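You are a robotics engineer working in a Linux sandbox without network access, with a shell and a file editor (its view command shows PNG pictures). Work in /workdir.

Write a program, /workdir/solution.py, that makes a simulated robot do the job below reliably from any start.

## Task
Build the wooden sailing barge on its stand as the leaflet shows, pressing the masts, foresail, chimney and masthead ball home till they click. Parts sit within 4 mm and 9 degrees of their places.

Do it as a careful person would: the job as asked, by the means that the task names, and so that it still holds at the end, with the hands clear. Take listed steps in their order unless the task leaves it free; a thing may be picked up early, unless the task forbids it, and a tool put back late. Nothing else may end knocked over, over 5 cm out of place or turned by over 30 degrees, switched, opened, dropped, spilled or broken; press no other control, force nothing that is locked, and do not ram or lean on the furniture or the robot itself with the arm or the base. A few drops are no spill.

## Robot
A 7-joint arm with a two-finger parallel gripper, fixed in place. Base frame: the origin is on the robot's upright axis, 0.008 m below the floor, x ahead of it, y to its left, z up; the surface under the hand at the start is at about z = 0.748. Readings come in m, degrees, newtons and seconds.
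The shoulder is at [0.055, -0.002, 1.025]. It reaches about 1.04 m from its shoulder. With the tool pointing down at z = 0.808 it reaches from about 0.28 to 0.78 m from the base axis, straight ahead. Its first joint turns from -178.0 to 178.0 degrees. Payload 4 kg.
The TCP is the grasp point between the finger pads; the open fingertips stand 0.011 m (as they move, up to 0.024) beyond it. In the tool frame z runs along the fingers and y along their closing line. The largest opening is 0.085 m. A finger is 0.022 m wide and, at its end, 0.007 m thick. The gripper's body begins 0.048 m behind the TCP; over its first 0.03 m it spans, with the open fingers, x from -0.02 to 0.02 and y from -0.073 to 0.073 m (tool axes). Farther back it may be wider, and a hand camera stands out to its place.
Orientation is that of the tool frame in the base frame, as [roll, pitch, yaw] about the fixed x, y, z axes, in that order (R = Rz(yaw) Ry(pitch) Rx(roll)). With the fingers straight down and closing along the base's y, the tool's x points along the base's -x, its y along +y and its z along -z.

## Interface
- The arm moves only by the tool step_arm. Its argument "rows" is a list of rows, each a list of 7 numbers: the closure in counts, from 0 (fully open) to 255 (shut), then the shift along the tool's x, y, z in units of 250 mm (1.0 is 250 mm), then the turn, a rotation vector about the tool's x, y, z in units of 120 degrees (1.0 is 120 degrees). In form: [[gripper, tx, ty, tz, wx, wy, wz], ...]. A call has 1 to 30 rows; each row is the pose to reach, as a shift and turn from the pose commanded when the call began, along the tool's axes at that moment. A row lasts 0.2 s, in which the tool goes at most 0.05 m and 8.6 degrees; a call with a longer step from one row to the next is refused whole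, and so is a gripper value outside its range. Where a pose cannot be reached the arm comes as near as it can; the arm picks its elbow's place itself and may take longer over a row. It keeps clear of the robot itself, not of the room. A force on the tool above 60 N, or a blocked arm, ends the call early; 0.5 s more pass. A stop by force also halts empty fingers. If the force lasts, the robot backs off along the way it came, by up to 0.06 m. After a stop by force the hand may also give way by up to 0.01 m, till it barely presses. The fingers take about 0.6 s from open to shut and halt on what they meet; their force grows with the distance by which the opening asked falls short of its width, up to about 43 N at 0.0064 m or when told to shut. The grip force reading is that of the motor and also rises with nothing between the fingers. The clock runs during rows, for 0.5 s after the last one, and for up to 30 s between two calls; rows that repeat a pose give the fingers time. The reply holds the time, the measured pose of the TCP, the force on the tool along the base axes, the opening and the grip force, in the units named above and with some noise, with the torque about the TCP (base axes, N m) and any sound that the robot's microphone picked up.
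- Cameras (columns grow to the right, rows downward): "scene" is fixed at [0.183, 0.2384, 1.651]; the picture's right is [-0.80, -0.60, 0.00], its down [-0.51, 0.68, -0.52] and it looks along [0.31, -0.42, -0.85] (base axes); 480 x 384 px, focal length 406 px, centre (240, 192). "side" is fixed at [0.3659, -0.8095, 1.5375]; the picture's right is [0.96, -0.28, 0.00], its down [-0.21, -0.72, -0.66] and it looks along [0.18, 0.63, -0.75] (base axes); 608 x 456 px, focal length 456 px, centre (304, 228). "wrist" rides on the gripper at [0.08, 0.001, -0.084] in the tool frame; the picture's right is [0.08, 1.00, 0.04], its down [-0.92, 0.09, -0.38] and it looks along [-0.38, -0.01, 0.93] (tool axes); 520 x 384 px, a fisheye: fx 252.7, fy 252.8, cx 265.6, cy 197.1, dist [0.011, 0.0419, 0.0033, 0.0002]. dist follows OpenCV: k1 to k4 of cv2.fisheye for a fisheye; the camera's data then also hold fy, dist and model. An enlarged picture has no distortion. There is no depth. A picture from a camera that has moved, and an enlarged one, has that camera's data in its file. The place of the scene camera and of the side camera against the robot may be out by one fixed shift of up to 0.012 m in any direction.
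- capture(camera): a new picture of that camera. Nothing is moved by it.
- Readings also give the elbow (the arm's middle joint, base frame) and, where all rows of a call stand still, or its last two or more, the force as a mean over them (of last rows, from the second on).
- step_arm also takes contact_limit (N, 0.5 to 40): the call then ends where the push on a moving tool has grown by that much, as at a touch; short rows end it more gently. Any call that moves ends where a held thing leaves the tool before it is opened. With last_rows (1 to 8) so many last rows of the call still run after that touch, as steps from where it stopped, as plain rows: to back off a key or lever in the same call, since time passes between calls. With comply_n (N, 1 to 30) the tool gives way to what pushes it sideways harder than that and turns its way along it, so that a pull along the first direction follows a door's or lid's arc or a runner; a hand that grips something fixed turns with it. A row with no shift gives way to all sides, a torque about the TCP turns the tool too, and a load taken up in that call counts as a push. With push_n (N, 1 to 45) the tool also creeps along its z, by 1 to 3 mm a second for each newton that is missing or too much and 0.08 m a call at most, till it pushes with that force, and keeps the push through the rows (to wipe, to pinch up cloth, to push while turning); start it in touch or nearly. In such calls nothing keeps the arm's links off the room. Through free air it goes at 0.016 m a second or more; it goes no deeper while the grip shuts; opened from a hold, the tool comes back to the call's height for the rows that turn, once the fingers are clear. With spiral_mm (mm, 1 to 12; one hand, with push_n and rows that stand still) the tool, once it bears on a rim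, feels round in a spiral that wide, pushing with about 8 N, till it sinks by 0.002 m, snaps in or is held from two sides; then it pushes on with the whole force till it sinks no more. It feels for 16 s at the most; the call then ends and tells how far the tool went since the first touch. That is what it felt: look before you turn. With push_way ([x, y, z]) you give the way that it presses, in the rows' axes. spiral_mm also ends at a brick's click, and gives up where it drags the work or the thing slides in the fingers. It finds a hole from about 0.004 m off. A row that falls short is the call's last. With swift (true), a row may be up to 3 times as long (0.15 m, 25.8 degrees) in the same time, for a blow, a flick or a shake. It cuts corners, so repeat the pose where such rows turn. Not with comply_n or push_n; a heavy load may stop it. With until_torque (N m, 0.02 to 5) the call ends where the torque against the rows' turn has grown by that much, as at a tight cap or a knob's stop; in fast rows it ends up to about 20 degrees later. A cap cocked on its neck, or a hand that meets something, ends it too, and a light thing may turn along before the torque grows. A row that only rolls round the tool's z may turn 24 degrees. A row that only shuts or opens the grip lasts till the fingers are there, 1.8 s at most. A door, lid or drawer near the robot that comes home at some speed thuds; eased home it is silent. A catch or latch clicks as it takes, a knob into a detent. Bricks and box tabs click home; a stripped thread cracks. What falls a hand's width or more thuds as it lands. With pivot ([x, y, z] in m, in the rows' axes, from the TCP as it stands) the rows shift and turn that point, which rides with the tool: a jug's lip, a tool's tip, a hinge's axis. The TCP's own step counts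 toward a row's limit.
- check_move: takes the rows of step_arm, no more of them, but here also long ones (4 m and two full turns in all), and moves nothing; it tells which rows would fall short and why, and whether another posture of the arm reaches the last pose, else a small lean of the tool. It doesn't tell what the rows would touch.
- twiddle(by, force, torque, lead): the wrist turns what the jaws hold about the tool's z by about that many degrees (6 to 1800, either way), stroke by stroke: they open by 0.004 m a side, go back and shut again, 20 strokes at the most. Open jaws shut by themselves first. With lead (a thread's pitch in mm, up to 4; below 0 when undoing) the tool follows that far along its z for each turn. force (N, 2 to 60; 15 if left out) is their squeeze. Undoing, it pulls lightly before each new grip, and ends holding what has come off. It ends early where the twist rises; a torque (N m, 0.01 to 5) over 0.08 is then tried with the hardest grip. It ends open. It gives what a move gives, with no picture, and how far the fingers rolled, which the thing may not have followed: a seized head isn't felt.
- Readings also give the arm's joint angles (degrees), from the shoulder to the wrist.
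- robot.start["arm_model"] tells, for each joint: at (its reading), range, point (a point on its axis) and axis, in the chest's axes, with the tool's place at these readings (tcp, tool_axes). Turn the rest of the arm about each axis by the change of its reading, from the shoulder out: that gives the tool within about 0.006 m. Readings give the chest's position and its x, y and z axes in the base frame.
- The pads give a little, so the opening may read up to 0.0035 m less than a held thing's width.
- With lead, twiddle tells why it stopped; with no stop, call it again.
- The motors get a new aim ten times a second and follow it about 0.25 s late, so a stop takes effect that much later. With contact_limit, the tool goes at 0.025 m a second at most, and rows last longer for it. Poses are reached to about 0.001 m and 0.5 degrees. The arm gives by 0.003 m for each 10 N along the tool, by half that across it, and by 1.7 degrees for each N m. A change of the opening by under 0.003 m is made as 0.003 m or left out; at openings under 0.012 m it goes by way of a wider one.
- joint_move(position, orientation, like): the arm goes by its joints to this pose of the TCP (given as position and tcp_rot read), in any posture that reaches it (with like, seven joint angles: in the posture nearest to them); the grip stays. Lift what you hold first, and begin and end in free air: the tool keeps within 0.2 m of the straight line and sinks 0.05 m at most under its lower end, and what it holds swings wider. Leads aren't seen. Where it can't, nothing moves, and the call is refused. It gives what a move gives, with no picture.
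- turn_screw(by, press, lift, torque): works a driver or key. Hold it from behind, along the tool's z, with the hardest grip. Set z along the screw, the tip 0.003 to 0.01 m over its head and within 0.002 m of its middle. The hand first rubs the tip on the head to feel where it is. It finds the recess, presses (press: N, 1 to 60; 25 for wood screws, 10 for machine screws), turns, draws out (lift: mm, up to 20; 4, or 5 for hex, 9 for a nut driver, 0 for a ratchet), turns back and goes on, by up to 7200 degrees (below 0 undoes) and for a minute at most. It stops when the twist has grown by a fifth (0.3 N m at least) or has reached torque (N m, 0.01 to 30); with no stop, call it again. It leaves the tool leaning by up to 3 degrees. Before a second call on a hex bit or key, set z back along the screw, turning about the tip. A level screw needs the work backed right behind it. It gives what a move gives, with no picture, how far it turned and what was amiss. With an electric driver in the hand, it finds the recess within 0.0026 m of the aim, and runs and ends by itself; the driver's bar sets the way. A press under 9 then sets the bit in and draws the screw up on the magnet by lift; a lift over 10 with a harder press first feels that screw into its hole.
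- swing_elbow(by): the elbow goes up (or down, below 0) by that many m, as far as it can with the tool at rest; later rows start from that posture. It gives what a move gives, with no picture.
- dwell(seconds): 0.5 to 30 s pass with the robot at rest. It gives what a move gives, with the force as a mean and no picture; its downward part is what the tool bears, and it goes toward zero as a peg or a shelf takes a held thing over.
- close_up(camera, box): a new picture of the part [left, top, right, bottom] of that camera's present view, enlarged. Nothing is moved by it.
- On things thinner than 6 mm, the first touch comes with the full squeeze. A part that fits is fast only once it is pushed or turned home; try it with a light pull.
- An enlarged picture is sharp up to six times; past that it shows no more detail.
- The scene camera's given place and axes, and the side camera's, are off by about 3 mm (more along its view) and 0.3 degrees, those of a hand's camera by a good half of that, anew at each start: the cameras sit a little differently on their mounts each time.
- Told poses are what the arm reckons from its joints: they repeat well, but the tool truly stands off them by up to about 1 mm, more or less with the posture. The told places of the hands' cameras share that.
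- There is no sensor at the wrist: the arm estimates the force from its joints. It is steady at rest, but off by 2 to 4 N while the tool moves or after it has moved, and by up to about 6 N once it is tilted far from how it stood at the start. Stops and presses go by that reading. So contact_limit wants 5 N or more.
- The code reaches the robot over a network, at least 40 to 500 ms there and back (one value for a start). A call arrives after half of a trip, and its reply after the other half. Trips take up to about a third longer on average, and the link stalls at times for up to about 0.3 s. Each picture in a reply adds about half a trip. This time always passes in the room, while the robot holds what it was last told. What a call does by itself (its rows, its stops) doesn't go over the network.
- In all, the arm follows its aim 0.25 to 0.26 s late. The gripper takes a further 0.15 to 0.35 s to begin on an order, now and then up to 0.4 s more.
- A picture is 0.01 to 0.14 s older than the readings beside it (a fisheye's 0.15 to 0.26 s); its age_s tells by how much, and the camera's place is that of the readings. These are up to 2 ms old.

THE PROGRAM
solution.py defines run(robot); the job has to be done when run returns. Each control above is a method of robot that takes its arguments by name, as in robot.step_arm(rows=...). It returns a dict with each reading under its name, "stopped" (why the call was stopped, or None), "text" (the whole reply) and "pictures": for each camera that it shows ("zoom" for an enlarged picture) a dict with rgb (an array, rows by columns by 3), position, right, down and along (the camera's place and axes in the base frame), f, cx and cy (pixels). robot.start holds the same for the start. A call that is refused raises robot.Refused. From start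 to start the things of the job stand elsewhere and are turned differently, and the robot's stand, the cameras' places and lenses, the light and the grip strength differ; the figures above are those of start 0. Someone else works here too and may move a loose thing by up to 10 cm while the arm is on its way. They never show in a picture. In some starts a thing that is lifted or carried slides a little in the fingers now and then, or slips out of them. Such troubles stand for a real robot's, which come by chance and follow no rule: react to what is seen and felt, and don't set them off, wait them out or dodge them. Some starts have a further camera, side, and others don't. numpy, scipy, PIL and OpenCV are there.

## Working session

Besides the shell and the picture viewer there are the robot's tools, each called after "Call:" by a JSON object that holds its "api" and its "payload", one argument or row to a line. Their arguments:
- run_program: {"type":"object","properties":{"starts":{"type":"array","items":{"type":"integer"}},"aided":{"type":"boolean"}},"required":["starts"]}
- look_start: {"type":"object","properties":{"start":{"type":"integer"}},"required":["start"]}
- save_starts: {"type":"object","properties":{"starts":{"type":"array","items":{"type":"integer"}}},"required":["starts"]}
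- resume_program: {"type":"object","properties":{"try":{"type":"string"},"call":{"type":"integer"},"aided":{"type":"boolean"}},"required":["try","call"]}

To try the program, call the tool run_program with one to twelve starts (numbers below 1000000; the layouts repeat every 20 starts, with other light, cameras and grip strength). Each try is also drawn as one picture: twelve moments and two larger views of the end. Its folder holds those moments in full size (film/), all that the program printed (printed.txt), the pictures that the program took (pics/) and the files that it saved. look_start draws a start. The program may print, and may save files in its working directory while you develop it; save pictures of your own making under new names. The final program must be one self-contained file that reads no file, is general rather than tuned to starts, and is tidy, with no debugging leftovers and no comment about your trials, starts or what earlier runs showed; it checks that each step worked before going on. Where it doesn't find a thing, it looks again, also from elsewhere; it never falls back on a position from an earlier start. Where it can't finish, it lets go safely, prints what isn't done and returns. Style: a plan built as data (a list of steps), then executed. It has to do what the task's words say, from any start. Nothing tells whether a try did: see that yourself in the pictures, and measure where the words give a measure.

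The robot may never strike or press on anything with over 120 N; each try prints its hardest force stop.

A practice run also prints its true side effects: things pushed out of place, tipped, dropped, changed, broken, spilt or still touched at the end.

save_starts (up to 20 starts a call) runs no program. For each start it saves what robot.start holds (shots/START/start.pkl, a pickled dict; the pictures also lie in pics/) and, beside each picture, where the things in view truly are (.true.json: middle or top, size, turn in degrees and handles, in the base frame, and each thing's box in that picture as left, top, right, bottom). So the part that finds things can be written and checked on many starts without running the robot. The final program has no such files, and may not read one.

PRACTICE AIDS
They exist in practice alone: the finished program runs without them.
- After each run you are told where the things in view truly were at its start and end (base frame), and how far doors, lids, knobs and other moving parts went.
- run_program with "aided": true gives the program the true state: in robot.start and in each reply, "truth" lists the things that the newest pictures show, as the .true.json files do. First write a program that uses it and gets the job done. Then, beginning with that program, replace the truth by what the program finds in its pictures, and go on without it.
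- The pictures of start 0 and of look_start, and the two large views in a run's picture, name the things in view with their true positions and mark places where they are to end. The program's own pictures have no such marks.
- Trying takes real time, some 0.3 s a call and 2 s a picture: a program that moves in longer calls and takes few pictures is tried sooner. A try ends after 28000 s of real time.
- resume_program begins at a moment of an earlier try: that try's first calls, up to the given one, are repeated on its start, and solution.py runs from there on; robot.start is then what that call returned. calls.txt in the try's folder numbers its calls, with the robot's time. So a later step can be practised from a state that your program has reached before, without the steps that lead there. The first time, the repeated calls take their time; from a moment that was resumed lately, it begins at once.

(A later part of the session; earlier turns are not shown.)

```bash
cd /workdir && cat src/g_grasp.py src/h_hand.py
```

```text
# ---------------------------------------------------------------- choosing grasps

STANDOFF, LIFT, HOVER, PUSH_GAP = 45.0, 32.0, 6.0, 2.5
REGRASP_COST = 2.5
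ASIDES, DEPTHS = np.arange(-15, 15.1, 1.0), np.arange(-3, 10.1, 1.3)

Grasps = namedtuple("Grasps", "tools widths costs")
Move = namedtuple("Move", "cost grasp width start opening goal release")


def pad_places(face, cloud, width):
    """For offsets of the fingertips across and along the tool: the share of a face that they cover, if they fit."""
    shares = np.einsum("an,dn->ad", np.clip((11 - abs(face[:, 0] - ASIDES[:, None])) / 3, 0, 1),
                       np.clip((DEPTHS[:, None] - face[:, 2]) / 3, 0, 1)) / len(face)
    for (_, half), (y0, y1), (_, end) in finger_boxes(width + 5):
        x, _, z = cloud[(cloud[:, 1] > y0 - 1.5) & (cloud[:, 1] < y1 + 1.5)].T
        beside = abs(x - ASIDES[:, None]) < half + 1.2
        behind = z - DEPTHS[:, None] < end - fingertip(width) + 1.2
        shares[beside @ behind.T] = 0
    return shares


@functools.lru_cache(maxsize=None)
def grasps_of(name, scale):
    """Tool poses in a part's frame; one costs more the less of its grip's faces the pads cover."""
    cloud, found = Shape(KIT[name].pieces, scale).cloud, []
    for axis, box, cost in KIT[name].grips:
        across = np.abs(axis).argmax()
        frame, box = turn_onto(np.eye(3)[across], axis), np.reshape(box, (3, 2)) * scale
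        centre, width = frame @ box.mean(1), np.ptp(box[across])
        face = np.array(list(itertools.product(*np.linspace(*box.T, 15, axis=1)))) @ frame.T - centre
        face, area = face[abs(face @ axis) < 0.01], np.ptp(box, axis=1).prod() / width
        for swing in [90] if KIT[name].turns == ROUND and across == 2 else np.arange(0, 360, 7.5):
            ahead = turn(axis, swing) @ frame[:, across - 1]
            rotation = np.c_[np.cross(axis, ahead), axis, ahead]
            covered = area * pad_places(face @ rotation, (cloud - centre) @ rotation, width)
            costs = (3.5 * ramp(covered / min(area, 140), 1, 0.18) + 0.4 * (1 - covered / min(area, 240)).clip(0)
                     + ASIDES[:, None] ** 2 / 200 + cost)
            choices = {(costs[:, d].argmin(), d) for d in range(len(DEPTHS))}
            choices |= {((costs[:, d] + 9 * (side * ASIDES < 7)).argmin(), d) for side in (-1, 1) for d in range(1, len(DEPTHS), 3)}
            for up in [rest[2] for rest in rest_turns(name) if abs(rest[2] @ axis) < 0.2 < -rest[2] @ ahead]:
                x, y, z = up @ rotation
                over_top = ASIDES[:, None] * x + DEPTHS * z - 11 * abs(x) - (width / 2 + 8) * abs(y) - ((cloud - centre) @ up).min()
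                choices |= {divmod((costs + 99 * (over_top < room)).argmin(), len(DEPTHS)) for room in (1.5, 2.2)}
            for (a, d), flip in itertools.product(choices, (0, 180) if KIT[name].turns == 1 else (0,)):
                tool = pose(centre + rotation @ (ASIDES[a], 0, DEPTHS[d] - fingertip(width)), rotation @ turn(Z, flip))
                found += [(tool, width, costs[a, d])] if np.isfinite(costs[a, d]) else []
    return Grasps(*map(np.array, zip(*found)))


def pushes_of(shape, frame=np.eye(4)):
    """Tool poses in a part's frame with the shut fingertips just over its top, where another frame's z leaves it."""
    corners, skin = apply(inverse(frame), shape.corners), apply(inverse(frame), shape.skin)
    post = np.concatenate([corners[np.hypot(*corners[:, :2].T) < 9], skin[np.hypot(*skin[:, :2].T) < 4]])
    found = []
    for yaw, lean, ahead in itertools.product(range(0, 360, 15), range(-30, 31, 10), range(0, 12, 2)):
        rotation = turn(Z, yaw) @ turn(Y, lean) @ DOWNWARD
        height = (((post - ahead * X) @ rotation[:, 2]).min() - PUSH_GAP) / rotation[2, 2]
        tool = pose((ahead, 0, height) - fingertip(0) * rotation[:, 2], rotation)
        overhang = (abs(apply(inverse(tool), post[:, 2].max() * Z)[:2]) - (11, 7)).max()
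        if overhang < -0.9 and gap(tool, finger_boxes(0), skin) > PUSH_GAP - 0.1:
            found.append((frame @ tool, 0.0, ramp(overhang, -5, 0) + (ahead + abs(lean)) / 20))
    return Grasps(*map(np.array, zip(*found)))


class Reach:
    """What each grasp costs with a part at each of some poses; the room for the hand is checked on demand.

    Without grasps, that of the held part is meant; it gets the slack that was kept in reserve when it was chosen.
    """

    def __init__(self, hand, part, poses, grasps=None, extra=0.0):
        self.hand, self.part, self.poses = hand, part, poses
        self.grasps = grasps or Grasps(inverse(hand.hold)[None], np.array([hand.width]), np.zeros(1))
        self.slack = 0.0 if grasps else SLACK
        points = hand.bench.obstacles(part)
        away = np.linalg.norm(points - apply(poses[0], part.shape.middle), axis=1)
        self.close = points[away < part.shape.radius + 90]
        self.points = np.concatenate([self.close, thinned(points[away < part.shape.radius + 420], 9.0)])
        self.tools = poses[:, None] @ self.grasps.tools
        slant = angle(self.tools[..., :3, 2], -Z)
        self.costs = np.where(slant > 100, np.inf, (slant / 55) ** 2) + np.reshape(extra, (-1, 1))
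        for width in np.unique(self.grasps.widths):
            columns, corners = self.grasps.widths == width, box_corners(hand.boxes(width)).reshape(-1, 3)
            corners = corners[ConvexHull(corners).vertices]
            lowest = (self.tools[:, columns, 2, :3] @ corners.T).min(-1) + self.tools[:, columns, 2, 3]
            self.costs[:, columns] += np.where(lowest < hand.bench.table - self.slack, np.inf, 0)
        tools = self.tools[np.isfinite(self.costs)]
        passing = [tools, tools @ pose((0, 0, -STANDOFF)), pose((0, 0, KIT[part.name].lead + 3 * HOVER)) @ tools]
        wrists = (False, True) if part.name in HOLDERS and part.pose[2, 2] < 0.7 < poses[0, 2, 2] or hand.cocked else (False,)
        self.costs[np.isfinite(self.costs)] += np.min([hand.strain(np.array(passing), self.slack, cocked).mean(0)
                                                       + COCKING_COST * cocked for cocked in wrists], 0)
        self.openings = {}

    def settle(self, column):
        """Checks the cheapest pose for a grasp; tells whether it had been checked before."""
        row = self.costs[:, column].argmin()
        if (row, column) in self.openings:
            return True
        hand, bench, own = self.hand, self.hand.bench, self.part.shape.cloud
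        tool, grasp, width = self.tools[row, column], self.grasps.tools[column], self.grasps.widths[column]
        sweep, spare = np.array([(0, 0), (0, 0), (-STANDOFF, 0)]), self.slack / 4
        shut = bench.room(tool, hand.body + sweep, self.points) - 3
        if shut < -11:
            self.costs[row, abs(self.grasps.tools[:, :3, :3] - grasp[:3, :3]).max((1, 2)) < 0.01] = np.inf
            return False
        shut = min(shut, bench.room(tool, finger_boxes(width), self.close), gap(grasp, hand.body + sweep, own))
        options = [(np.inf, 0.0)]
        for play in (6.0, 3.0) if shut + spare >= 1 else ():
            boxes = finger_boxes(width + 2 * play) + sweep
            room = min(shut, bench.room(tool, boxes, self.close))
            if gap(grasp, boxes, own) + spare > 1:
                options.append((2 * ramp(room + spare, 3.5, 1.0) + (6 - play) / 10, width + 2 * play))
                if room >= min(shut, 3.5):
                    break
        cost, self.openings[row, column] = min(options)
        self.costs[row, column] += cost
        return False

    def choice(self, column):
        row = self.costs[:, column].argmin()
        return self.poses[row], self.openings[row, column]


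def cheapest(ends, limit=np.inf):
    """The cheapest move with one grasp that suits both of its ends, or None if none is under the limit."""
    grasps = ends[0].grasps
    total = grasps.costs + sum(end.costs.min(0) for end in ends)
    while total.min() < limit:
        k = total.argmin()
        settled = all(end.settle(k) for end in ends[::-1])
        total[k] = grasps.costs[k] + sum(end.costs[:, k].min() for end in ends)
        if settled and total[k] == total.min() < limit:
            return Move(total[k], grasps.tools[k], grasps.widths[k], *ends[0].choice(k), *ends[-1].choice(k))
    return None


def lying_poses(hand, part, rests):
    """Poses of a part, in each of some rotations and yaws, on a free spot that the arm reaches easily."""
    bench = hand.bench
    spots = bench.at(list(itertools.product(range(-280, 281, 14), range(-330, -110, 14), [WATER])))
    free = np.minimum(cKDTree(bench.obstacles(part)[:, :2]).query(spots[:, :2])[0], part.shape.radius + 45)
    merit = (free - abs(np.linalg.norm((spots - hand.shoulder)[:, :2], axis=1) - 490) / 8
             - np.linalg.norm(spots - part.middle(), axis=1) / 25 + 8 * (bench.off_board(spots) < 0))
    poses = [pose(spots[merit.argmax()], turn(Z, yaw) @ rest) @ pose(-part.shape.middle)
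             for rest in rests for yaw in np.arange(0, yaw_span(part.name, rest), 45)]
    return np.array([shifted(T, -bench.height(apply(T, part.shape.corners)).min() * Z) for T in poses])


def shortfall(bench, name, T):
    """How far an upright mast stands above the bottom of its holder or socket."""
    return min(abs(T[2, 3] - floor) for floor in (bench.water, bench.hull.pose[2, 3])) if name in HOLDERS and T[2, 2] > 0.7 else 0.0


def stopovers(hand, part, seats=()):
    """Where a part can wait for a new grasp: a mast part way in its holder or, if it has fallen, also in its socket."""
    if part.name not in HOLDERS:
        return lying_poses(hand, part, rest_turns(part.name))
    fallen = part.pose[2, 2] < 0.7
    others, sail = cKDTree(hand.bench.obstacles(part)), part.shape.cloud[part.shape.cloud[:, 0] < -15]
    stops = [T @ pose(rise * Z, turn(Z, yaw)) for T in (hand.bench.holders[part.name], *seats[:int(fallen)])
             for rise in ((0, 6, 10) if fallen or hand.held else (0,)) for yaw in (0, 90, 180, 270)]
    stops = [T for T in stops if others.query(apply(T, sail))[0].min() > 6]
    return np.array([*stops, *lying_poses(hand, part, rest_turns(part.name)[:2])] if fallen else stops)


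def tipping_reach(hand, part, grasps):
    """Poses in which to let go of a part, so that it tips onto another face."""
    up = part.pose[2, :3]
    poses, costs = [], []
    for rest, slant in itertools.product(rest_turns(part.name), (0, 14, 28)):
        if angle(rest[2], up) > 2 * slant + 20:
            poses.append(lying_poses(hand, part, [rest @ turn(np.cross(up, rest[2]), slant)]))
            costs += [angle(rest[2], Z) / 15 + slant / 10] * len(poses[-1])
    return Reach(hand, part, np.concatenate(poses), grasps, costs) if poses else None


def plan_move(hand, part, seat, near=None, wait=False):
    """The next move towards a seat, and whether it ends there rather than at a stopover for a new grasp.

    Grasps like the tool pose near are preferred. A part that has to wait goes to a stopover in any case.
    """
    grasps = grasps_of(part.name, hand.bench.scale)
    first, start = (None, []) if hand.held else (grasps, [Reach(hand, part, alike(part.name, part.pose), grasps)])
    if near is not None:
        start[0].costs += np.minimum(sum(angle(start[0].tools[..., :3, k], near[:3, k]) for k in (0, 2)) / 80, 0.6)
    direct = None if wait else cheapest(start + [Reach(hand, part, alike(part.name, seat), first)])
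    if direct and direct.cost < REGRASP_COST + 2:
        return direct, True
    stops = stopovers(hand, part, [seat])
    takes = [Reach(hand, part, alike(part.name, T), grasps) for T in stops]
    onward, to_go = Reach(hand, part, alike(part.name, seat), grasps), np.full(len(stops), np.inf)
    stops = np.concatenate([again.poses for again in takes])
    drops = np.array([shortfall(hand.bench, part.name, T) for T in stops])
    for _ in range(3):
        for k, again in enumerate(takes):
            move = cheapest([again, onward], min(onward.costs.min() + 10, to_go[k]))
            to_go[k] = min(to_go[k], move.cost + REGRASP_COST if move else np.inf)
        extra = np.repeat(to_go, KIT[part.name].turns) + drops / 6
        move = cheapest(start + [Reach(hand, part, stops, first, extra)], direct.cost if direct else np.inf)
        if move or direct:
            return move or direct, not move
        onward = Reach(hand, part, stops, grasps, extra)
    tipping = part.name not in HOLDERS and tipping_reach(hand, part, first)
    move = tipping and cheapest(start + [tipping])
    if not move:
        raise Cramped("there is no room to grasp it")
    return move, False


# ---------------------------------------------------------------- getting about and looking

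class Hand(Arm):
    """The arm with its camera, moving clear of what is on the bench."""

    def __init__(self, robot):
        super().__init__(robot)
        self.camera = inverse(self.tool) @ camera_pose(robot.start["pictures"]["wrist"])
        self.mount, self.scene_mount = np.eye(4), None
        self.bench = None
        self.held, self.hold, self.taken, self.width = None, None, None, 0.0

    def follow(self, poses, **options):
        """Also keeps track of the held part, and notices when it is gone."""
        arrived, part = super().follow(poses, **options), self.held
        if part:
            part.pose = self.tool @ self.hold
            if self.opening < min(3.0, 0.35 * self.width):
                self.held = None
                self.bench.forget(part)
                raise Trouble("it slipped out of the fingers")
        return arrived

    def pinch(self):
        """The point between the fingers' ends."""
        return apply(self.tool, (0, 0, fingertip(self.width) - 6))

    def room(self, tool, points):
        room = self.bench.room(tool, self.boxes(self.opening), points)
        return min(room, self.bench.room(tool @ self.hold, self.held.shape.boxes, points)) if self.held else room

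    def leg(self, a, b, stride=42.0):
        """Poses from one polar pose to another, close enough together for a row each."""
        step = b - a
        way = np.linalg.norm([np.radians(step[0]) * max(a[1], b[1]), step[1], step[2]])
        swing = abs(step[0]) + np.linalg.norm(step[3:]) * 1.1
        return self.from_polar(np.linspace(a, b, int(max(way, swing * 5.2) / stride) + 2))

    def route(self, goal):
        """A low path to the goal that stays in reach and clear of everything, or None."""
        points = self.bench.obstacles(self.held)
        ends = self.polar(self.aim), self.polar(goal)
        needs = [min(10.0, self.room(T, points) - 0.7) for T in (self.aim, goal)]

        def passable(a, b, need):
            poses = self.leg(a, b, 14.0)
            stuck = np.isinf(self.strain(poses, SLACK + 2, self.cocked))
            return (not stuck[stuck.argmin() if a is ends[0] else 0:].any()
                    and all(self.room(T, points) > need for T in poses[1:]))

        for rise, draw_in, lean in sorted(itertools.product((0, 25, 55, 90, 140, 200, 270), (0, 70, 180), (1, 0.5, 0)),
                                          key=lambda way: way[0] + 0.7 * way[1] + 150 * (1 - way[2])):
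            top = max(ends[0][2], ends[1][2]) + rise
            a, b = (np.r_[end[0], end[1] + np.clip(480 - end[1], -draw_in, draw_in), top, end[3:5] * lean, end[5]] for end in ends)
            if (passable(ends[0], a, needs[0]) and passable(b, ends[1], needs[1])
                    and passable(a, b, 10.0 if rise else max(5.0, min(needs)))):
                return np.concatenate([self.leg(p, q)[1:] for p, q in ((ends[0], a), (a, b), (b, ends[1]))])
        return None

    def cock_wrist(self, goal, cocked):
        """A hand that lies level, pointing outwards, needs the wrist cocked back; that is changed high over the boat."""
        if cocked and not self.cocked:
            self.travel(self.rest())
            self.jump(shifted(goal, (self.bench.table + 450 - goal[2, 3]) * Z), True)
        elif self.cocked and not cocked:
            self.move(shifted(self.aim, (self.bench.table + 450 - self.aim[2, 3]) * Z))
            self.jump(self.rest())

    def travel(self, goal):
        drooping, cocked = (self.strain(goal, SLACK, way) for way in (False, True))
        for _ in range(3):
            if apart(goal, self.aim)[1] > 15:
                self.cock_wrist(goal, bool(cocked + COCKING_COST < drooping))
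            self.raise_elbow()
            path = self.route(goal)
            if path is None:
                break
            if self.follow(path):
                return
            self.unwind()
        raise Trouble("there is no clear way for the arm")

    def rest(self):
        """An easy pose high over the table, on the arm's present bearing."""
        bearing, *_, spin = self.polar(self.aim)
        return self.from_polar([bearing, 400, self.bench.table + 300, 0, 0, np.clip(spin, -90, 90)])[0]

    def unwind(self):
        """Rises into free air and brings the elbow back up."""
        high = self.rest()
        self.cock_wrist(high, False)
        self.move(shifted(self.aim, np.clip(high[2, 3] - 20 - self.aim[2, 3], 0, 80) * Z))
        self.move(pose(high[:3, 3], self.aim[:3, :3]))
        self.jump(high)

    def close_up(self, camera, place, point, half):
        """An enlarged picture of a camera at a place, showing half mm to each side of a point."""
        lens, local = self.robot.start["pictures"][camera], apply(inverse(place), point)
        flat = (local[:2] + half * np.array([(-1, 0), (1, 0), (0, -1), (0, 1)])) / local[2]
        if camera == "wrist":
            flat = cv2.fisheye.distortPoints(flat[None], np.eye(3), np.array(lens["dist"], float))[0]
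        pixels, size = flat * lens["f"] + (lens["cx"], lens["cy"]), np.array(np.shape(lens["rgb"])[1::-1])
        box = np.r_[pixels.min(0).clip(0, size - 30), pixels.max(0).clip(30, size)]
        return self.robot.close_up(camera=camera, box=box.tolist())["pictures"]["zoom"]

    def watch(self, point, half):
        """An enlarged picture of the fixed camera, whose place is set right by the hull where that shows."""
        picture = self.close_up("scene", self.scene_mount @ camera_pose(self.robot.start["pictures"]["scene"]), point, half)
        view, hull = View(picture, np.eye(4), self.scene_mount), self.bench.hull
        joints = np.array([self.shoulder, self.elbow, apply(self.tool, -WRIST_TO_TCP * Z)])[:, None]
        joints = joints + box_corners(np.full((1, 3, 2), (-45, 45)))
        view.paint(view.covered, [*np.hstack([joints[:2], joints[1:]]), *apply(self.tool, box_corners(self.boxes(self.opening)))], 2)
        T = fit_pose(hull.shape, hull.pose, [view], trust(0.5, 0.01), (2.0, 1.0), most=1500,
                     blockers=self.bench.blockers(hull, self.bench.board))
        LOG('watch', T[:3, 3] - hull.pose[:3, 3])  # DEV
        view.remount(hull.pose @ inverse(T) @ self.scene_mount)
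        return view

    def zoom(self, point, half, patience=3):
        """An enlarged picture of the hand's camera, taken with the arm at rest."""
        picture = self.close_up("wrist", self.tool @ self.camera, point, half)
        before, self.tool = self.tool, camera_pose(picture) @ inverse(self.camera)
        if apart(before, self.tool)[0] > 0.6 and patience:
            return self.zoom(point, half, patience - 1)
        view = View(picture, self.tool, self.mount)
        view.paint(view.covered, apply(self.tool, box_corners(finger_boxes(self.opening))), 1 + view.f / 200)
        return view

    def look(self, point, half, distance, sight=-Z, spin=None):
        """Brings the camera to look at a point, as nearly along the wished line of sight as the arm allows."""
        self.cock_wrist(self.aim, False)
        bearing = self.polar(pose(point, DOWNWARD))[0]
        spin = self.polar(self.aim)[5] if spin is None else spin
        turns = np.array(list(itertools.product([bearing], [0], [0], (-25, 0, 25), range(-60, 21, 10), spin + np.arange(-120, 121, 30))))
        options = []
        for slant, farther in itertools.product((-5, 10, 20), (0, 70, 160)):
            tools = self.from_polar(turns)
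            ray = turn(Y, -slant) @ Z
            tools[:, :3, 3] = point - tools[:, :3, :3] @ (self.camera[:3, 3] + (distance + farther) * ray)
            costs = self.strain(tools) + angle(tools[:, :3, :3] @ ray, sight) / 15 + abs(turns[:, 5] - spin) / 90
            options += zip(costs + farther / 50 + (slant < 0), tools)
        points = self.bench.obstacles(self.held)
        for cost, tool in sorted(options, key=lambda option: option[0])[:600]:
            if np.isfinite(cost) and self.room(tool, points) > 12 and self.route(tool) is not None:
                self.travel(tool)
                return self.zoom(point, half)
        raise Trouble("the camera cannot get there")
```

```bash
cd /workdir && cat src/i_survey.py; cat dev/rec.py
```

```text
# ---------------------------------------------------------------- finding the hull

# Place along the hull, line of sight in the hull's axes, and spin of the hand.
HULL_VIEWS = [(90, (0.6, 0.3, -1), 90), (-90, (-0.3, 0.3, -1), 90), (0, (0, 0.8, -1), 0), (30, (0, 0, -1), 0),
              (-90, (-0.6, 0.3, -1), -90), (90, (0.3, 0.3, -1), -90)]


def find_hull(hand):
    """Finds the board in a fixed camera, then measures the hull closely with the hand's camera."""
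    hand.jump(hand.from_polar(np.r_[hand.polar(hand.aim)[:3], 0, 0, 0])[0])
    level = hand.shoulder[2] - 275
    cameras = [name for name in ("scene", "side") if name in hand.robot.start["pictures"]]
    for bearing, camera in itertools.product((None, 70, -70), cameras):
        if bearing is not None:
            hand.jump(hand.from_polar([bearing, 350, level + 330, 0, 0, 0])[0])
        score, T = find_board(View(hand.robot.capture(camera=camera)["pictures"][camera], np.eye(4)), level)
        if score < 0.25:
            continue
        hand.bench = Bench(shifted(T, 20 * Z), 1.0)
        views = [hand.look(T[:3, 3], 190, 380, spin=0)]
        support, T = place_level(hand.bench.hull.shape, T, views[0], range(-30, 31, 10))
        if support > 0.45:
            break
    else:
        raise Trouble("the hull is not to be seen")
    hand.bench, scale = Bench(T, 1.0), 1.0
    hand.bench.expect_masts()
    for x, sight, spin in HULL_VIEWS:
        views.append(hand.look(apply(T, (x, 0, 0)), 85, 230, T[:3, :3] @ sight, spin))
        if len(views) in (2, len(HULL_VIEWS) + 1):
            T, scale, hand.mount = measure_hull(views, T, scale, hand.mount)
    hand.bench = Bench(T, scale)
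    hand.bench.expect_masts()


def measure_scene_camera(hand):
    """Finds the fixed camera's true place by the measured hull, with the arm drawn back."""
    hull = hand.bench.hull
    hand.travel(hand.rest())
    picture = hand.close_up("scene", camera_pose(hand.robot.start["pictures"]["scene"]), hull.pose[:3, 3], 190)
    view = View(picture, np.eye(4))
    _, T = place_level(hull.shape, hull.pose, view)
    T = fit_pose(hull.shape, T, [view], trust(8, 0.3), anchor=hull.pose, most=1500)
    LOG('scene camera', edge_support(hull.shape, T, [view]), T[:3, 3] - hull.pose[:3, 3], turn_vector((hull.pose @ inverse(T))[:3, :3]))  # DEV
    if edge_support(hull.shape, T, [view]) > LIKELY:
        hand.scene_mount = hull.pose @ inverse(T)


def find_boat_again(hand):
    """The board lies loose on the table and the hull on its stand: finds both where they have slid."""
    bench = hand.bench
    hull, board, blockers = bench.hull, bench.board, bench.blockers(bench.hull, bench.board)
    whole = hand.look(hull.pose[:3, 3], 370, 380, spin=0)
    support, T = place_level(board.shape, board.pose, whole, blockers=bench.blockers(board))
    LOG('refind board', support, (inverse(board.pose) @ T)[:3, 3], apart(T, board.pose)[1])  # DEV
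    if support > LIKELY:
        board.pose = T
    _, T = place_level(hull.shape, hull.pose, hand.zoom(hull.pose[:3, 3], 220), blockers=blockers)
    views = [hand.look(apply(T, (x, 0, 0)), 80, 260, T[:3, :3] @ (0, 0.4, -1), 0) for x in (-110, 110)]
    blockers = [(shape, T @ inverse(hull.pose) @ at) for shape, at in blockers]
    T = fit_pose(hull.shape, T, views, trust((9, 9, 0.03), (0.03, 0.03, 3)), most=1500, blockers=blockers)
    LOG('refind hull', edge_support(hull.shape, T, views, blockers), (inverse(hull.pose) @ T)[:3, 3], apart(T, hull.pose)[1])  # DEV
    if edge_support(hull.shape, T, views, blockers) < LIKELY:
        raise Trouble("the hull is not where it was")
    motion = T @ inverse(hull.pose)
    for thing in bench.boat():
        thing.pose = motion @ thing.pose




# ---------------------------------------------------------------- DEV: recorder
import pickle as _pk, time as _time, traceback as _tb
_LOG = []
def LOG(*a):
    if not _LOG: _LOG.append(open('log.txt', 'w'))
    with np.printoptions(precision=2, suppress=True, linewidth=200):
        print(*[('%.2f' % x if isinstance(x, (float, np.floating)) else x) for x in a], file=_LOG[0], flush=True)
_TN = {'port leeboard': 'leeboard', 'starboard leeboard': 'leeboard', 'barrel': 'toy barrel', 'chimney': 'stove chimney'}
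_DEV = {}
def TRUTH(p):
    t = _DEV.get('truth') or []
    t = t['things'] if isinstance(t, dict) else t
    c = [np.array(x['centre']) * 1000 for x in t if x['name'] == _TN.get(p.name, p.name)]
    return min((p.middle() - x for x in c), key=np.linalg.norm).round(1) if c else ''
def SHOW(tag, views, p):
    b = _DEV['b'].bench
    _pk.dump((tag, _DEV['rec'].n, [v.n for v in views], p.name, p.pose, p.score, [(q.name, q.pose, q.seated) for q in b.parts]), _DEV['show']); _DEV['show'].flush()
def DEVINIT(b):
    _DEV.update(b=b, show=open('show.pkl', 'wb'))
    _pk.dump((b.bench.hull.pose, b.bench.scale, b.mount), open('cal.pkl', 'wb'))
    LOG('hull', b.bench.hull.pose[:3, 3], 'scale %.4f' % b.bench.scale, 'mount', b.mount[:3, 3])
_zoom = Hand.zoom
def _z(self, *a):
    v = _zoom(self, *a); v.n = _DEV['rec'].n; return v
Hand.zoom = _z
_watch = Hand.watch
def _w(self, *a):
    v = _watch(self, *a); v.n = _DEV['rec'].n
    with open('watch.pkl', 'ab') as f: _pk.dump((v.n, v.camera, cv2.imencode('.png', v.covered)[1], self.tool @ self.taken if self.held else None), f)
    return v
Hand.watch = _w
class Rec:
    def __init__(s, robot):
        s._r = robot; s.start = robot.start; s.Refused = robot.Refused; s.n = 0; _DEV['rec'] = s
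        s.f = open('rec.pkl', 'wb'); s.dump('start', {}, robot.start)
    def dump(s, name, kw, r):
        r = dict(r)
        if 'pictures' in r:
            r['pictures'] = {k: dict(v, rgb=cv2.imencode('.png', np.asarray(v['rgb']), [cv2.IMWRITE_PNG_COMPRESSION, 1])[1]) for k, v in r['pictures'].items()}
        _pk.dump((name, kw, r), s.f); s.f.flush()
    def __getattr__(s, name):
        def call(**kw):
            try: r = getattr(s._r, name)(**kw)
            except s.Refused as e:
                LOG('REFUSED', name, e); raise
            s.n += 1; s.dump(name, kw, r)
            if r.get('truth'): _DEV['truth'] = r['truth']
            extra = [l for l in r['text'].split('\n') if l.split(':')[0] not in ('t', 'position', 'tcp_rot', 'force', 'torque', 'opening', 'gripper_force', 'joint angles', 'elbow', 'chest position', 'chest axes', "joints allow a turn about the tool's z of")]
            if 'position' in r: LOG('  #%d' % s.n, name, len(kw.get('rows', ())), {k: v for k, v in kw.items() if k not in ('rows', 'like', 'position', 'orientation', 'push_way')} or '', 't', r['t'], np.array(r['position']) * 1000, 'F', r['force'], 'op %.1f' % (r['opening'] * 1000), 'j', [round(j) for j in r['joint angles']], *extra)
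            else: LOG('  #%d' % s.n, name, kw.get('camera'))
            return r
        return call
_run = run
def run(robot):
    t = _time.time(); c = _time.process_time(); rec = Rec(robot)
    try: _run(rec)
    except Exception: print(_tb.format_exc()[-900:]); LOG(_tb.format_exc())
    print('calls', rec.n, 'real %.0f cpu %.0f' % (_time.time() - t, _time.process_time() - c))
```

```bash
cd /workdir && cat src/j_build.py
```

```text
# ---------------------------------------------------------------- finding loose parts

TILES = [(x * way, y) for y, way in ((50, 1), (-130, -1), (-310, 1)) for x in (345, 115, -115, -345)]


def search(hand, places, slope=0.0):
    """Looks down on one place after another, till every part is accounted for."""
    bench, axes = hand.bench, hand.bench.board.pose[:3, :3]
    names, known = bench.missing(), bench.things()
    readings, views, found = [], [], []
    for place in places:
        square_on = hand.polar(pose(place, axes @ turn(Z, 90) @ DOWNWARD))[5]
        try:
            wide = hand.look(place, 150, 370, axes @ (slope, 0, -1), square_on)
        except Trouble:
            continue
        for blob in find_blobs(bench, wide, known + [part for part in found if part.score > SURE]):
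            view = hand.zoom(blob.middle, max(60.0, blob.radius + 25))
            chart = EdgeChart(view, 2.0 * view.zoom_at(blob.middle))
            for close in find_blobs(bench, view, known):
                if np.linalg.norm(close.middle - blob.middle) < max(blob.radius, close.radius):
                    readings += explain(bench, chart, close, sorted(set(names)), known, [view] + views)
        views.append(wide)
        found = choose_readings(readings, names)
        if sum(part.score > SURE for part in found) == len(names):
            break
    bench.parts += found
    LOG('search', *['%s %.2f %s %d %s;' % (p.name[:9], p.score, bench.local(p.middle()).round(), angle(p.pose[:3, 2], Z), TRUTH(p)) for p in found], 'missing', bench.missing())  # DEV


def survey(hand):
    """Looks afresh for all the parts that lie on the table."""
    bench = hand.bench
    bench.parts = [part for part in bench.parts if part.seated or upheld(bench, part)]
    search(hand, bench.at(at_height(TILES, WATER)))


def locate(hand, name):
    """A loose part of this name; if none is known, the table is searched again, also from other sides."""
    bench = hand.bench
    for offset, slope in (((0, 0), 0), ((60, -60), 0.4), ((-60, 40), -0.4)):
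        if not bench.loose(name):
            places = [bench.last_loss, *bench.at(at_height(np.add(TILES, offset), WATER))]
            search(hand, sorted(places, key=lambda place: np.linalg.norm(place - bench.last_loss)), slope)
    if not bench.loose(name):
        raise Lost("it is not to be found")
    return max(bench.loose(name), key=lambda part: (upheld(bench, part), part.score))


def upheld(bench, part):
    """Whether a part is on the boat or in a holder, rather than lying on the board or the table."""
    return bench.height(part.cloud()).min() > 6 or (part.name in HOLDERS and part.pose[2, 2] > 0.97)


def recognise(bench, part, views):
    """Fits a loose part afresh to close pictures; it may turn out to lie otherwise than was thought."""
    shape, blockers = part.shape, bench.blockers(part)
    chart, readings = EdgeChart(views[0], 2.0 * views[0].zoom_at(part.middle())), []
    for T in (part.pose, best_shift([chart], shape, part.pose, level_shifts(24, 1.5), 200)[1]) if upheld(bench, part) else ():
        T = fit_pose(shape, T, views, trust((3, 3, 0.7), 3), (5.0, 3.0, 1.5, 0.8), pivot=np.zeros(3), blockers=blockers)
        readings.append(Thing(part.name, shape, T, agreement(shape, T, views, blockers)))
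    if all(reading.score < LIKELY for reading in readings):
        readings.append(fit_lying(bench, part.name, part.pose, views, blockers))
        for blob in find_blobs(bench, views[0], bench.things(part)):
            if np.linalg.norm(blob.middle - part.middle()) < blob.radius + 25:
                readings += explain(bench, chart, blob, [part.name], bench.things(part), views, 0)
    best = max(readings, key=lambda reading: reading.score)
    LOG('recognise', part.name, len(views), 'score', best.score, 'moved', best.middle() - part.middle(), 'axis %.1f' % angle(best.pose[:3, 2], part.pose[:3, 2]), 'up', best.pose[2, :3], 'other', max([0.] + [r.score for r in readings if angle(r.pose[:3, 2], best.pose[:3, 2]) > 20]), 'vs truth', TRUTH(best))  # DEV
    SHOW('recognise', views, best)  # DEV
    if best.score < LIKELY:
        bench.forget(part)
        raise Trouble("it is no longer where it was")
    part.pose, part.score = best.pose, best.score
    holder = bench.holders.get(part.name)
    if holder is not None and np.less(apart(part.pose, holder), (30, 8)).all():
        holder[:2, 3] = part.pose[:2, 3]


# ---------------------------------------------------------------- taking and putting down

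def approach(hand, part, seat, wait):
    """Looks at a part from two sides and ends with the hand just short of it; returns the move to make."""
    half = min(part.shape.radius + 18, 85)
    hand.set_fingers(FULL_OPENING)
    bore, outward = part.pose[:3, 2] * (X + Y), unit((part.middle() - hand.shoulder) * (X + Y))
    slope = 0.5 * outward if np.linalg.norm(bore) < 0.8 else 0.7 * bore * np.sign(bore @ outward)
    aside = hand.look(part.middle(), half, 150 + half, slope - Z)
    recognise(hand.bench, part, [aside])
    move, _ = plan_move(hand, part, seat, wait=wait)
    for _ in range(3):
        hand.travel(move.start @ move.grasp @ pose((0, 0, -STANDOFF)))
        recognise(hand.bench, part, [hand.zoom(part.middle(), half), aside])
        move, _ = plan_move(hand, part, seat, move.start @ move.grasp, wait)
        shift, swing = apart(move.start @ move.grasp @ pose((0, 0, -STANDOFF)), hand.aim)
        if shift < 15 and swing < 20:
            return move
    hand.travel(move.start @ move.grasp @ pose((0, 0, -STANDOFF)))
    return move


def touch_top(hand, part, frame):
    """Sets the shut fingertips on a part, along an upright frame in it; returns the tool's height that fits."""
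    move = cheapest([Reach(hand, part, part.pose[None], pushes_of(part.shape, frame))])
    if move is None:
        raise Trouble("there is no room for the fingers over it")
    tool = shifted(part.pose @ move.grasp, -PUSH_GAP * Z)
    LOG('push', move.cost, hand.polar(tool).round(), apply(move.grasp, (0, 0, fingertip(0))).round(), move.grasp[:3, 0].round(1))  # DEV
    jaws, obstacles = np.array([[(-20, 20), (-50, 50), (-50, fingertip(0))]]), hand.bench.obstacles()
    clear = hand.aim
    while gap(clear, jaws, obstacles) < 8:
        clear = clear @ pose((0, 0, -5))
    hand.travel(clear)
    hand.set_fingers(0)
    hand.travel(shifted(tool, 3 * HOVER * Z))
    hand.touch_down(shifted(tool, -2 * Z), 8.0)
    return tool[2, 3]


def draw_out(hand, part):
    """Draws a lying part a little towards open ground, with the fingertips on its top."""
    bench, cloud = hand.bench, part.cloud()
    obstacles = bench.obstacles(part)
    walls = cKDTree(obstacles[obstacles[:, 2] > cloud[:, 2].min() + 4, :2])
    way = max((turn(Z, yaw) @ X for yaw in range(0, 360, 15)),
              key=lambda way: sum(min(walls.query(cloud[:, :2] + far * way[:2])[0].min(), 40) for far in (10, 20, 30))
              - abs(np.linalg.norm((part.middle() + 30 * way - hand.shoulder)[:2]) - 500) / 2)
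    top = cloud[(cloud[:, 2] - 0.5 * np.linalg.norm(cloud[:, :2] - cloud[:, :2].mean(0), axis=1)).argmax()]
    hand.press([6], touch_top(hand, part, inverse(part.pose) @ pose(top)) - 5)
    hand.move(shifted(hand.aim, 30 * way), 4, contact_limit=10)
    hand.move(shifted(hand.aim, LIFT * Z), 8)
    part.pose = shifted(part.pose, 25 * way)


def close_on(hand, move):
    """Goes the last bit of the way to a move's grasp and shuts the fingers."""
    tool = move.start @ move.grasp
    hand.set_fingers(move.opening)
    hand.move(tool @ pose((0, 0, -30)))
    if not hand.touch_down(tool, 2.0):
        hand.move(tool @ pose((0, 0, -STANDOFF)))
        raise Trouble("the fingers met something on their way")
    hand.set_fingers(0)
    if abs(hand.opening + 0.4 - move.width) > min(3.0, 0.6 * move.width):
        let_go(hand, move.opening)
        raise Trouble("the fingers did not close on it squarely")


def take(hand, part, seat, wait=False):
    try:
        move = approach(hand, part, seat, wait)
    except Cramped:
        if not upheld(hand.bench, part):
            draw_out(hand, part)
        raise
    LOG('take', part.name, 'cost', move.cost, 'width', move.width, 'opening', move.opening, 'polar', hand.polar(move.start @ move.grasp).round(), 'put', hand.polar(move.goal @ move.grasp).round(), 'axis', move.grasp[:3, 1].round(1), 'tip', apply(move.grasp, (0, 0, fingertip(move.width))).round())  # DEV
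    close_on(hand, move)
    hold = inverse(hand.tool) @ move.start
    pinch = apply(hold @ move.grasp, (0, 0, fingertip(move.width) - 6))
    hold = turned_about(hold, pinch, turn_onto(hold[:3, :3] @ move.grasp[:3, 1], Y))
    hand.held, hand.width = part, move.width
    hand.hold = hand.taken = shifted(hold, -pinch[1] * Y)
    hand.move(shifted(hand.aim, max(LIFT, KIT[part.name].lead + HOVER) * Z), 12)
    check_hold(hand, hand.zoom(part.middle(), min(part.shape.radius + 12, 70)))


def check_hold(hand, view):
    """Measures how the part sits in the fingers, where it may have slid."""
    part, axes, pinch = hand.held, hand.tool[:3, :3], hand.pinch()
    shape, before = part.shape, hand.tool @ hand.taken
    views = [view] if hand.scene_mount is None else [view, hand.watch(part.middle(), shape.radius + 45)]
    pivot, blockers = apply(inverse(before), pinch), hand.bench.blockers(part)
    sway = 40 / max(shape.radius, 20)
    firm = trust((0.7, 0.4, 0.7), (0.5, sway, 0.5), axes) + trust((99, 99, 0.1), 99, turn_onto(Z, pinch - view.eye))
    fits = [fit_pose(shape, before, views, firm, reaches, pivot=pivot, blockers=blockers) for reaches in ((1, 0.6), (2.5, 1.2, 0.6))]
    score, T = max(((edge_support(shape, T, views, blockers), T) for T in fits), key=lambda fit: fit[0])
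    first = [round(edge_support(shape, T, [v], blockers), 2) for v in views], [len(getattr(match_edges(shape, T, v, 0.6, 300, blockers), 'miss', ())) for v in views]  # DEV
    if score < 0.8:
        charts = [EdgeChart(view, 1.2 * view.zoom_at(pinch)) for view in views]
        slides = np.array(list(itertools.product(np.arange(-8, 9), [0], np.arange(-4, 13)))) @ axes.T
        trials = [best_shift(charts, shape, turned_about(before, pinch, turn(axes[:, 1], swing)), slides)
                  for swing in np.arange(-42, 43, 3 * sway)]
        score += 0.04
        for _, rough in sorted(trials, key=lambda trial: -trial[0])[:5] + [(score, T)]:
            fit = fit_pose(shape, rough, views, trust((5, 0.5, 5), (0.7, 15, 0.7), axes), (2.0, 1.5, 1.0, 0.6),
                           anchor=before, pivot=pivot, blockers=blockers)
            support = edge_support(shape, fit, views, blockers) - apart(fit, before)[1] / 400
            if support > score:
                score, T, hand.taken = support, fit, inverse(hand.tool) @ fit
    LOG('hold', part.name, *first, score, 'slid', (apply(T, pivot) - pinch) @ axes, 'turned', turn_vector(T[:3, :3] @ before[:3, :3].T) @ axes, 'vs truth', TRUTH(Thing(part.name, shape, T)))  # DEV
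    SHOW('hold', views, Thing(part.name, shape, T, score))  # DEV
    if edge_support(shape, T, [view], blockers) < 0.35:
        raise Trouble("it does not sit in the fingers as it should")
    part.pose, hand.hold = T, inverse(hand.tool) @ T


def let_go(hand, opening):
    hand.held = None
    hand.set_fingers(opening)
    hand.move(hand.aim @ pose((0, 0, -STANDOFF)), 15)


def insert(hand, goal, feel, rise=0.0):
    """Slides the held part down to a seat, feeling round for the way in if asked; lifts it again if it is not in."""
    tool, lead = goal @ inverse(hand.hold), KIT[hand.held.name].lead - rise
    hand.clicked = False
    hand.touch_down(shifted(tool, -1.5 * Z), 4.0)
    if feel and not hand.clicked and (hand.tool - tool)[2, 3] > 0.55 * lead:
        hand.press([9], tool[2, 3], spiral_mm=3)
        hand.touch_down(shifted(hand.aim, ((tool - hand.aim)[2, 3] - 1.5) * Z), 4.0)
    short = (hand.tool - tool)[2, 3]
    LOG('insert', hand.held.name, 'off', (hand.tool - tool)[:3, 3])  # DEV
    if hand.clicked or short < 0.55 * lead:
        return True
    hand.move(shifted(hand.aim, max(lead + 2 * HOVER - short, HOVER) * Z), 8)
    return False


def put_down(hand, move):
    tool = move.goal @ inverse(hand.hold)
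    hand.travel(shifted(tool, (LIFT + HOVER) * Z))
    if hand.held.name in HOLDERS and move.goal[2, 2] > 0.99:
        check_hold(hand, hand.zoom(hand.held.middle(), 70))
        hand.travel(shifted(move.goal, (LIFT + HOVER) * Z) @ inverse(hand.hold))
        if not insert(hand, move.goal, True, shortfall(hand.bench, hand.held.name, move.goal)):
            raise Trouble("it does not go into its holder")
    else:
        hand.touch_down(shifted(tool, -2 * Z), 3.5)
    let_go(hand, move.release)


def free_hand(hand):
    """Puts down whatever is still held: in its holder, on a face that it can rest on, or else just as it hangs."""
    part = hand.held
    if not part:
        return
    for stops in (stopovers(hand, part), lying_poses(hand, part, [part.pose[:3, :3]])):
        move = hand.held and cheapest([Reach(hand, part, np.concatenate([alike(part.name, T) for T in stops]))])
        if move:
            with contextlib.suppress(Trouble):
                put_down(hand, move)
    if hand.held:
        raise Lost("it cannot be put down")


# ---------------------------------------------------------------- seating

PRESSES = (13, 19, 25, 31, 38, 45, 45, 45)


def track_boat(hand, step, view):
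    """Shifts the boat to where a picture shows a step's host; tells whether that worked without looking round."""
    bench = hand.bench
    host, place, axes = bench.host(step), np.multiply(step.place, bench.scale), bench.hull.pose[:3, :3]
    prior = trust((2, 1, 0.03), (0.03, 0.03, 0.15) if host is bench.hull else 0.5, axes)
    blockers = bench.blockers(host, bench.board)
    fits = []
    for slide in (0, -2.5, 2.5):
        T = fit_pose(host.shape, shifted(host.pose, slide * axes[:, 0]), [view], prior, (2.0, 1.2, 0.6), host.pose, place,
                     2000, blockers)
        fits.append((edge_support(host.shape, T, [view], blockers) - 0.01 * abs(slide), T))
    support, T = max(fits, key=lambda fit: fit[0])
    shift = (apply(T, place) - apply(host.pose, place)) * (X + Y)
    LOG('host', host.name, np.array([f[0] for f in fits]), shift, 'boat', bench.local(bench.hull.pose[:3, 3] + shift))  # DEV
    if support < 0.55:
        find_boat_again(hand)
        return False
    for thing in bench.boat():
        thing.pose = shifted(thing.pose, shift)
    return True


def line_up(hand, step, variant):
    """Brings the held part just over its seat, by sight."""
    bench, part, near = hand.bench, hand.held, False
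    above = pose((0, 0, KIT[step.part].lead * bench.scale + HOVER)) @ variant
    for look in itertools.count():
        if not near:
            hand.travel(shifted(bench.seat(step) @ above, 2 * HOVER * Z) @ inverse(hand.hold))
        if look > (4 if near else 1):
            return
        view = hand.zoom(part.pose[:3, 3] - HOVER * Z, np.clip(part.shape.radius + 15, 38, 58))
        near = track_boat(hand, step, view)
        if near:
            check_hold(hand, view)
            LOG('line_up', part.pose[:3, 3] - (bench.seat(step) @ above)[:3, 3], apart(bench.seat(step) @ above, part.pose)[1])  # DEV
            if max(apart(bench.seat(step) @ above, part.pose)) < 1.5:
                return
            hand.move(bench.seat(step) @ above @ inverse(hand.hold), contact_limit=8)


def push_home(hand, part):
    hand.press(PRESSES, touch_top(hand, part, np.eye(4)) - 5, part.pose)
    hand.move(shifted(hand.aim, 4 * HOVER * Z), 8)
    hand.set_fingers(FULL_OPENING)


def sits(hand, part, step, variant):
    """Whether a part shows on its seat; in doubt it is looked at from a second side."""
    bench, shape = hand.bench, part.shape
    half = min(shape.radius + 25, 85)
    views = [hand.zoom(part.middle(), half)]
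    while True:
        track_boat(hand, step, views[-1])
        seat, blockers = bench.seat(step) @ variant, bench.blockers(part)
        prior = trust((0.3, 0.3, 3) if len(views) == 1 else 3, 3)
        fits = [fit_pose(shape, T, views, prior, reaches, anchor=seat, pivot=np.zeros(3), blockers=blockers)
                for T, reaches in ((seat, (1.2, 0.8)), (part.pose, (3, 1.5, 0.8)), (shifted(seat, 5 * Z), (3, 1.5, 0.8)))]
        part.pose = max(fits, key=lambda T: agreement(shape, T, views, blockers) - apart(T, seat)[0] / 100)
        part.score = agreement(shape, part.pose, views, blockers)
        shift, swing = apart(part.pose, seat)
        LOG('inspect', part.name, len(views), part.score, (inverse(seat) @ part.pose)[:3, 3], turn_vector((inverse(seat) @ part.pose)[:3, :3]))  # DEV
        SHOW('inspect', views[::-1], part)  # DEV
        if part.score > LIKELY and shift < 2.5 + 3 * step.clicks and swing < 7:
            part.pose = seat
            return True
        if len(views) > 1:
            return False
        aslant = np.sign((views[0].eye - part.middle()) @ bench.hull.pose[:3, 0]) * 0.4
        views.append(hand.look(part.middle(), half, 150 + half, bench.hull.pose[:3, :3] @ (aslant, 0.9, -1)))


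# ---------------------------------------------------------------- working through the plan

def in_the_way(hand, part, step):
    """Whether a loose part lies where the growing boat would cover it or shut it in."""
    bench = hand.bench
    x, y, _ = bench.local(part.cloud()).T
    if upheld(bench, part) or y.max() < -130:
        return False
    if ((x > -225) & (x < 185) & (y > -62)).any():
        return True
    parts = bench.parts
    earlier = [Thing(s.part, bench.shapes[s.part], bench.seat(s)) for s in PLAN[:PLAN.index(step)]]
    bench.parts = earlier + [other for other in parts if all(other.name != built.name for built in earlier)]
    try:
        return plan_move(hand, part, bench.seat(step))[0].cost > 8
    except Trouble:
        return True
    finally:
        bench.parts = parts


def set_aside(hand, step):
    """Takes a step's part out of the boat's way, if it lies there."""
    part = next((part for part in hand.bench.loose(step.part) if in_the_way(hand, part, step)), None)
    if part:
        take(hand, part, hand.bench.seat(step), wait=True)
        put_down(hand, plan_move(hand, part, hand.bench.seat(step), wait=True)[0])
    return True


def fit_part(hand, step):
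    """One go at a step; tells whether the part is seated, rather than put down for a new grasp."""
    bench, part = hand.bench, locate(hand, step.part)
    take(hand, part, bench.seat(step))
    for feel in (False, False, True):
        move, final = plan_move(hand, part, bench.seat(step))
        if not final:
            put_down(hand, move)
            return False
        variant = inverse(bench.seat(step)) @ move.goal
        line_up(hand, step, variant)
        if insert(hand, bench.seat(step) @ variant, feel):
            break
    else:
        raise Trouble("it does not go onto its seat")
    if step.clicks and not hand.clicked:
        hand.press(PRESSES, (bench.seat(step) @ variant @ inverse(hand.hold))[2, 3] - 7, bench.seat(step))
    let_go(hand, move.release)
    hand.set_fingers(FULL_OPENING)
    for pushes in itertools.count():
        if not sits(hand, part, step, variant) and not hand.clicked:
            raise Trouble("it did not stay on its seat")
        if hand.clicked or not step.clicks:
            break
        if pushes == 2:
            raise Trouble("it does not click home")
        push_home(hand, part)
    part.pose, part.seated, hand.clicked = bench.seat(step) @ variant, True, False
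    return True


def carry_out(hand, action, step):
    """Repeats an action till it has worked, with a fresh look at the table when it keeps failing."""
    failures = 0
    for _ in range(12):
        try:
            free_hand(hand)
            if failures % 3 == 2:
                failures += 1
                survey(hand)
            if action(hand, step):
                return
        except Lost:
            raise
        except (Trouble, hand.robot.Refused) as trouble:
            LOG('TROUBLE', step.part, trouble); print('TROUBLE', step.part, trouble)  # DEV
            failures += 1
            if failures > 8:
                raise Lost(trouble) from trouble
    raise Lost("no grasp leads to its seat")


def run(robot):
    hand, to_do = Hand(robot), list(PLAN)
    try:
        find_hull(hand)
        measure_scene_camera(hand)
        DEVINIT(hand)  # DEV
        survey(hand)
        for step in PLAN:
            with contextlib.suppress(Lost):
                carry_out(hand, set_aside, step)
        while to_do:
            LOG('STEP', to_do[0].part)  # DEV
            carry_out(hand, fit_part, to_do[0])
            to_do.pop(0)
        print("The barge is built.")
    except (Trouble, robot.Refused) as trouble:
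        print("Stopped at the %s: %s." % (to_do[0].part, trouble))
        print("Not done: %s." % ", ".join(step.part for step in to_do))
    if hand.bench:
        with contextlib.suppress(Trouble, robot.Refused):
            free_hand(hand)
            hand.travel(hand.rest())
```

```bash
cd /workdir && ls runs | tail -30 | tr '\n' ' '; echo; grep -h '^insert' runs/01[5-8]_start*/log.txt | sed 's/\[/ /; s/\]//' | awk '{n=$2; for(i=3;i<=NF-4;i++) n=n"_"$i; a[n]=a[n]" "sprintf("%.0f",$NF)} END {for(k in a) print k, a[k]}'
```

```text
013_start9 014_start10 014_start11 014_start12 014_start15 014_start2 014_start6 014_start8 014_start9 015_start9 016_start9 017_start10 018_start40 018_start41 018_start43 018_start44 018_start45 018_start47 018_start49 018_start50 018_start53 018_start54 018_start56 018_start57 019_start41 020_start41 021_start41 022_start45 023_start41 024_start45 
rudder  0 0 0 1 1 -1 1 0 0 0 1 -0
lifebuoy  1 1 1 0 0 -0 1 0 0 1 0 -0
barrel  1 0 0 0 0 0 1 0 0 0 -0 0 1 0 0 1 -0 -0 0 0 0 0 0 1 0 0 1 2 -0 0 0 0 0 0 -0 0 0 0 0 0 2 1 0 1 -0 0 0 1
small_mast  2 2 2 0 2 1 1 2
foresail  2 1 0 -1 0 1 1 8 0 0 1 0
chimney  2 1 2 2 1 1 2 1 2 1 2 2
port_leeboard  1 0 0 1 0 0 1 1 -0 -0 1 -0
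long_hatch_cover  1 -0 -0 -0 0 0 1 -0 0 -0 1 -0
main_mast  2 3 3 2 2 2 2 3 2
topsail  2 2 2 2 2 1 2 2
windlass  1 0 0 0 0 -0 0 0 0 0 1 0
starboard_leeboard  1 0 1 1 0 0 1 1 1 -0 1 -0
short_hatch_cover  3 1 0 0 2 -1 2 2 3 0 2 1
masthead_ball  1 1 1 -0 0 1 1 2
deck_cabin  0 1 0 0 0 1 0 0 1 0 0 0
```

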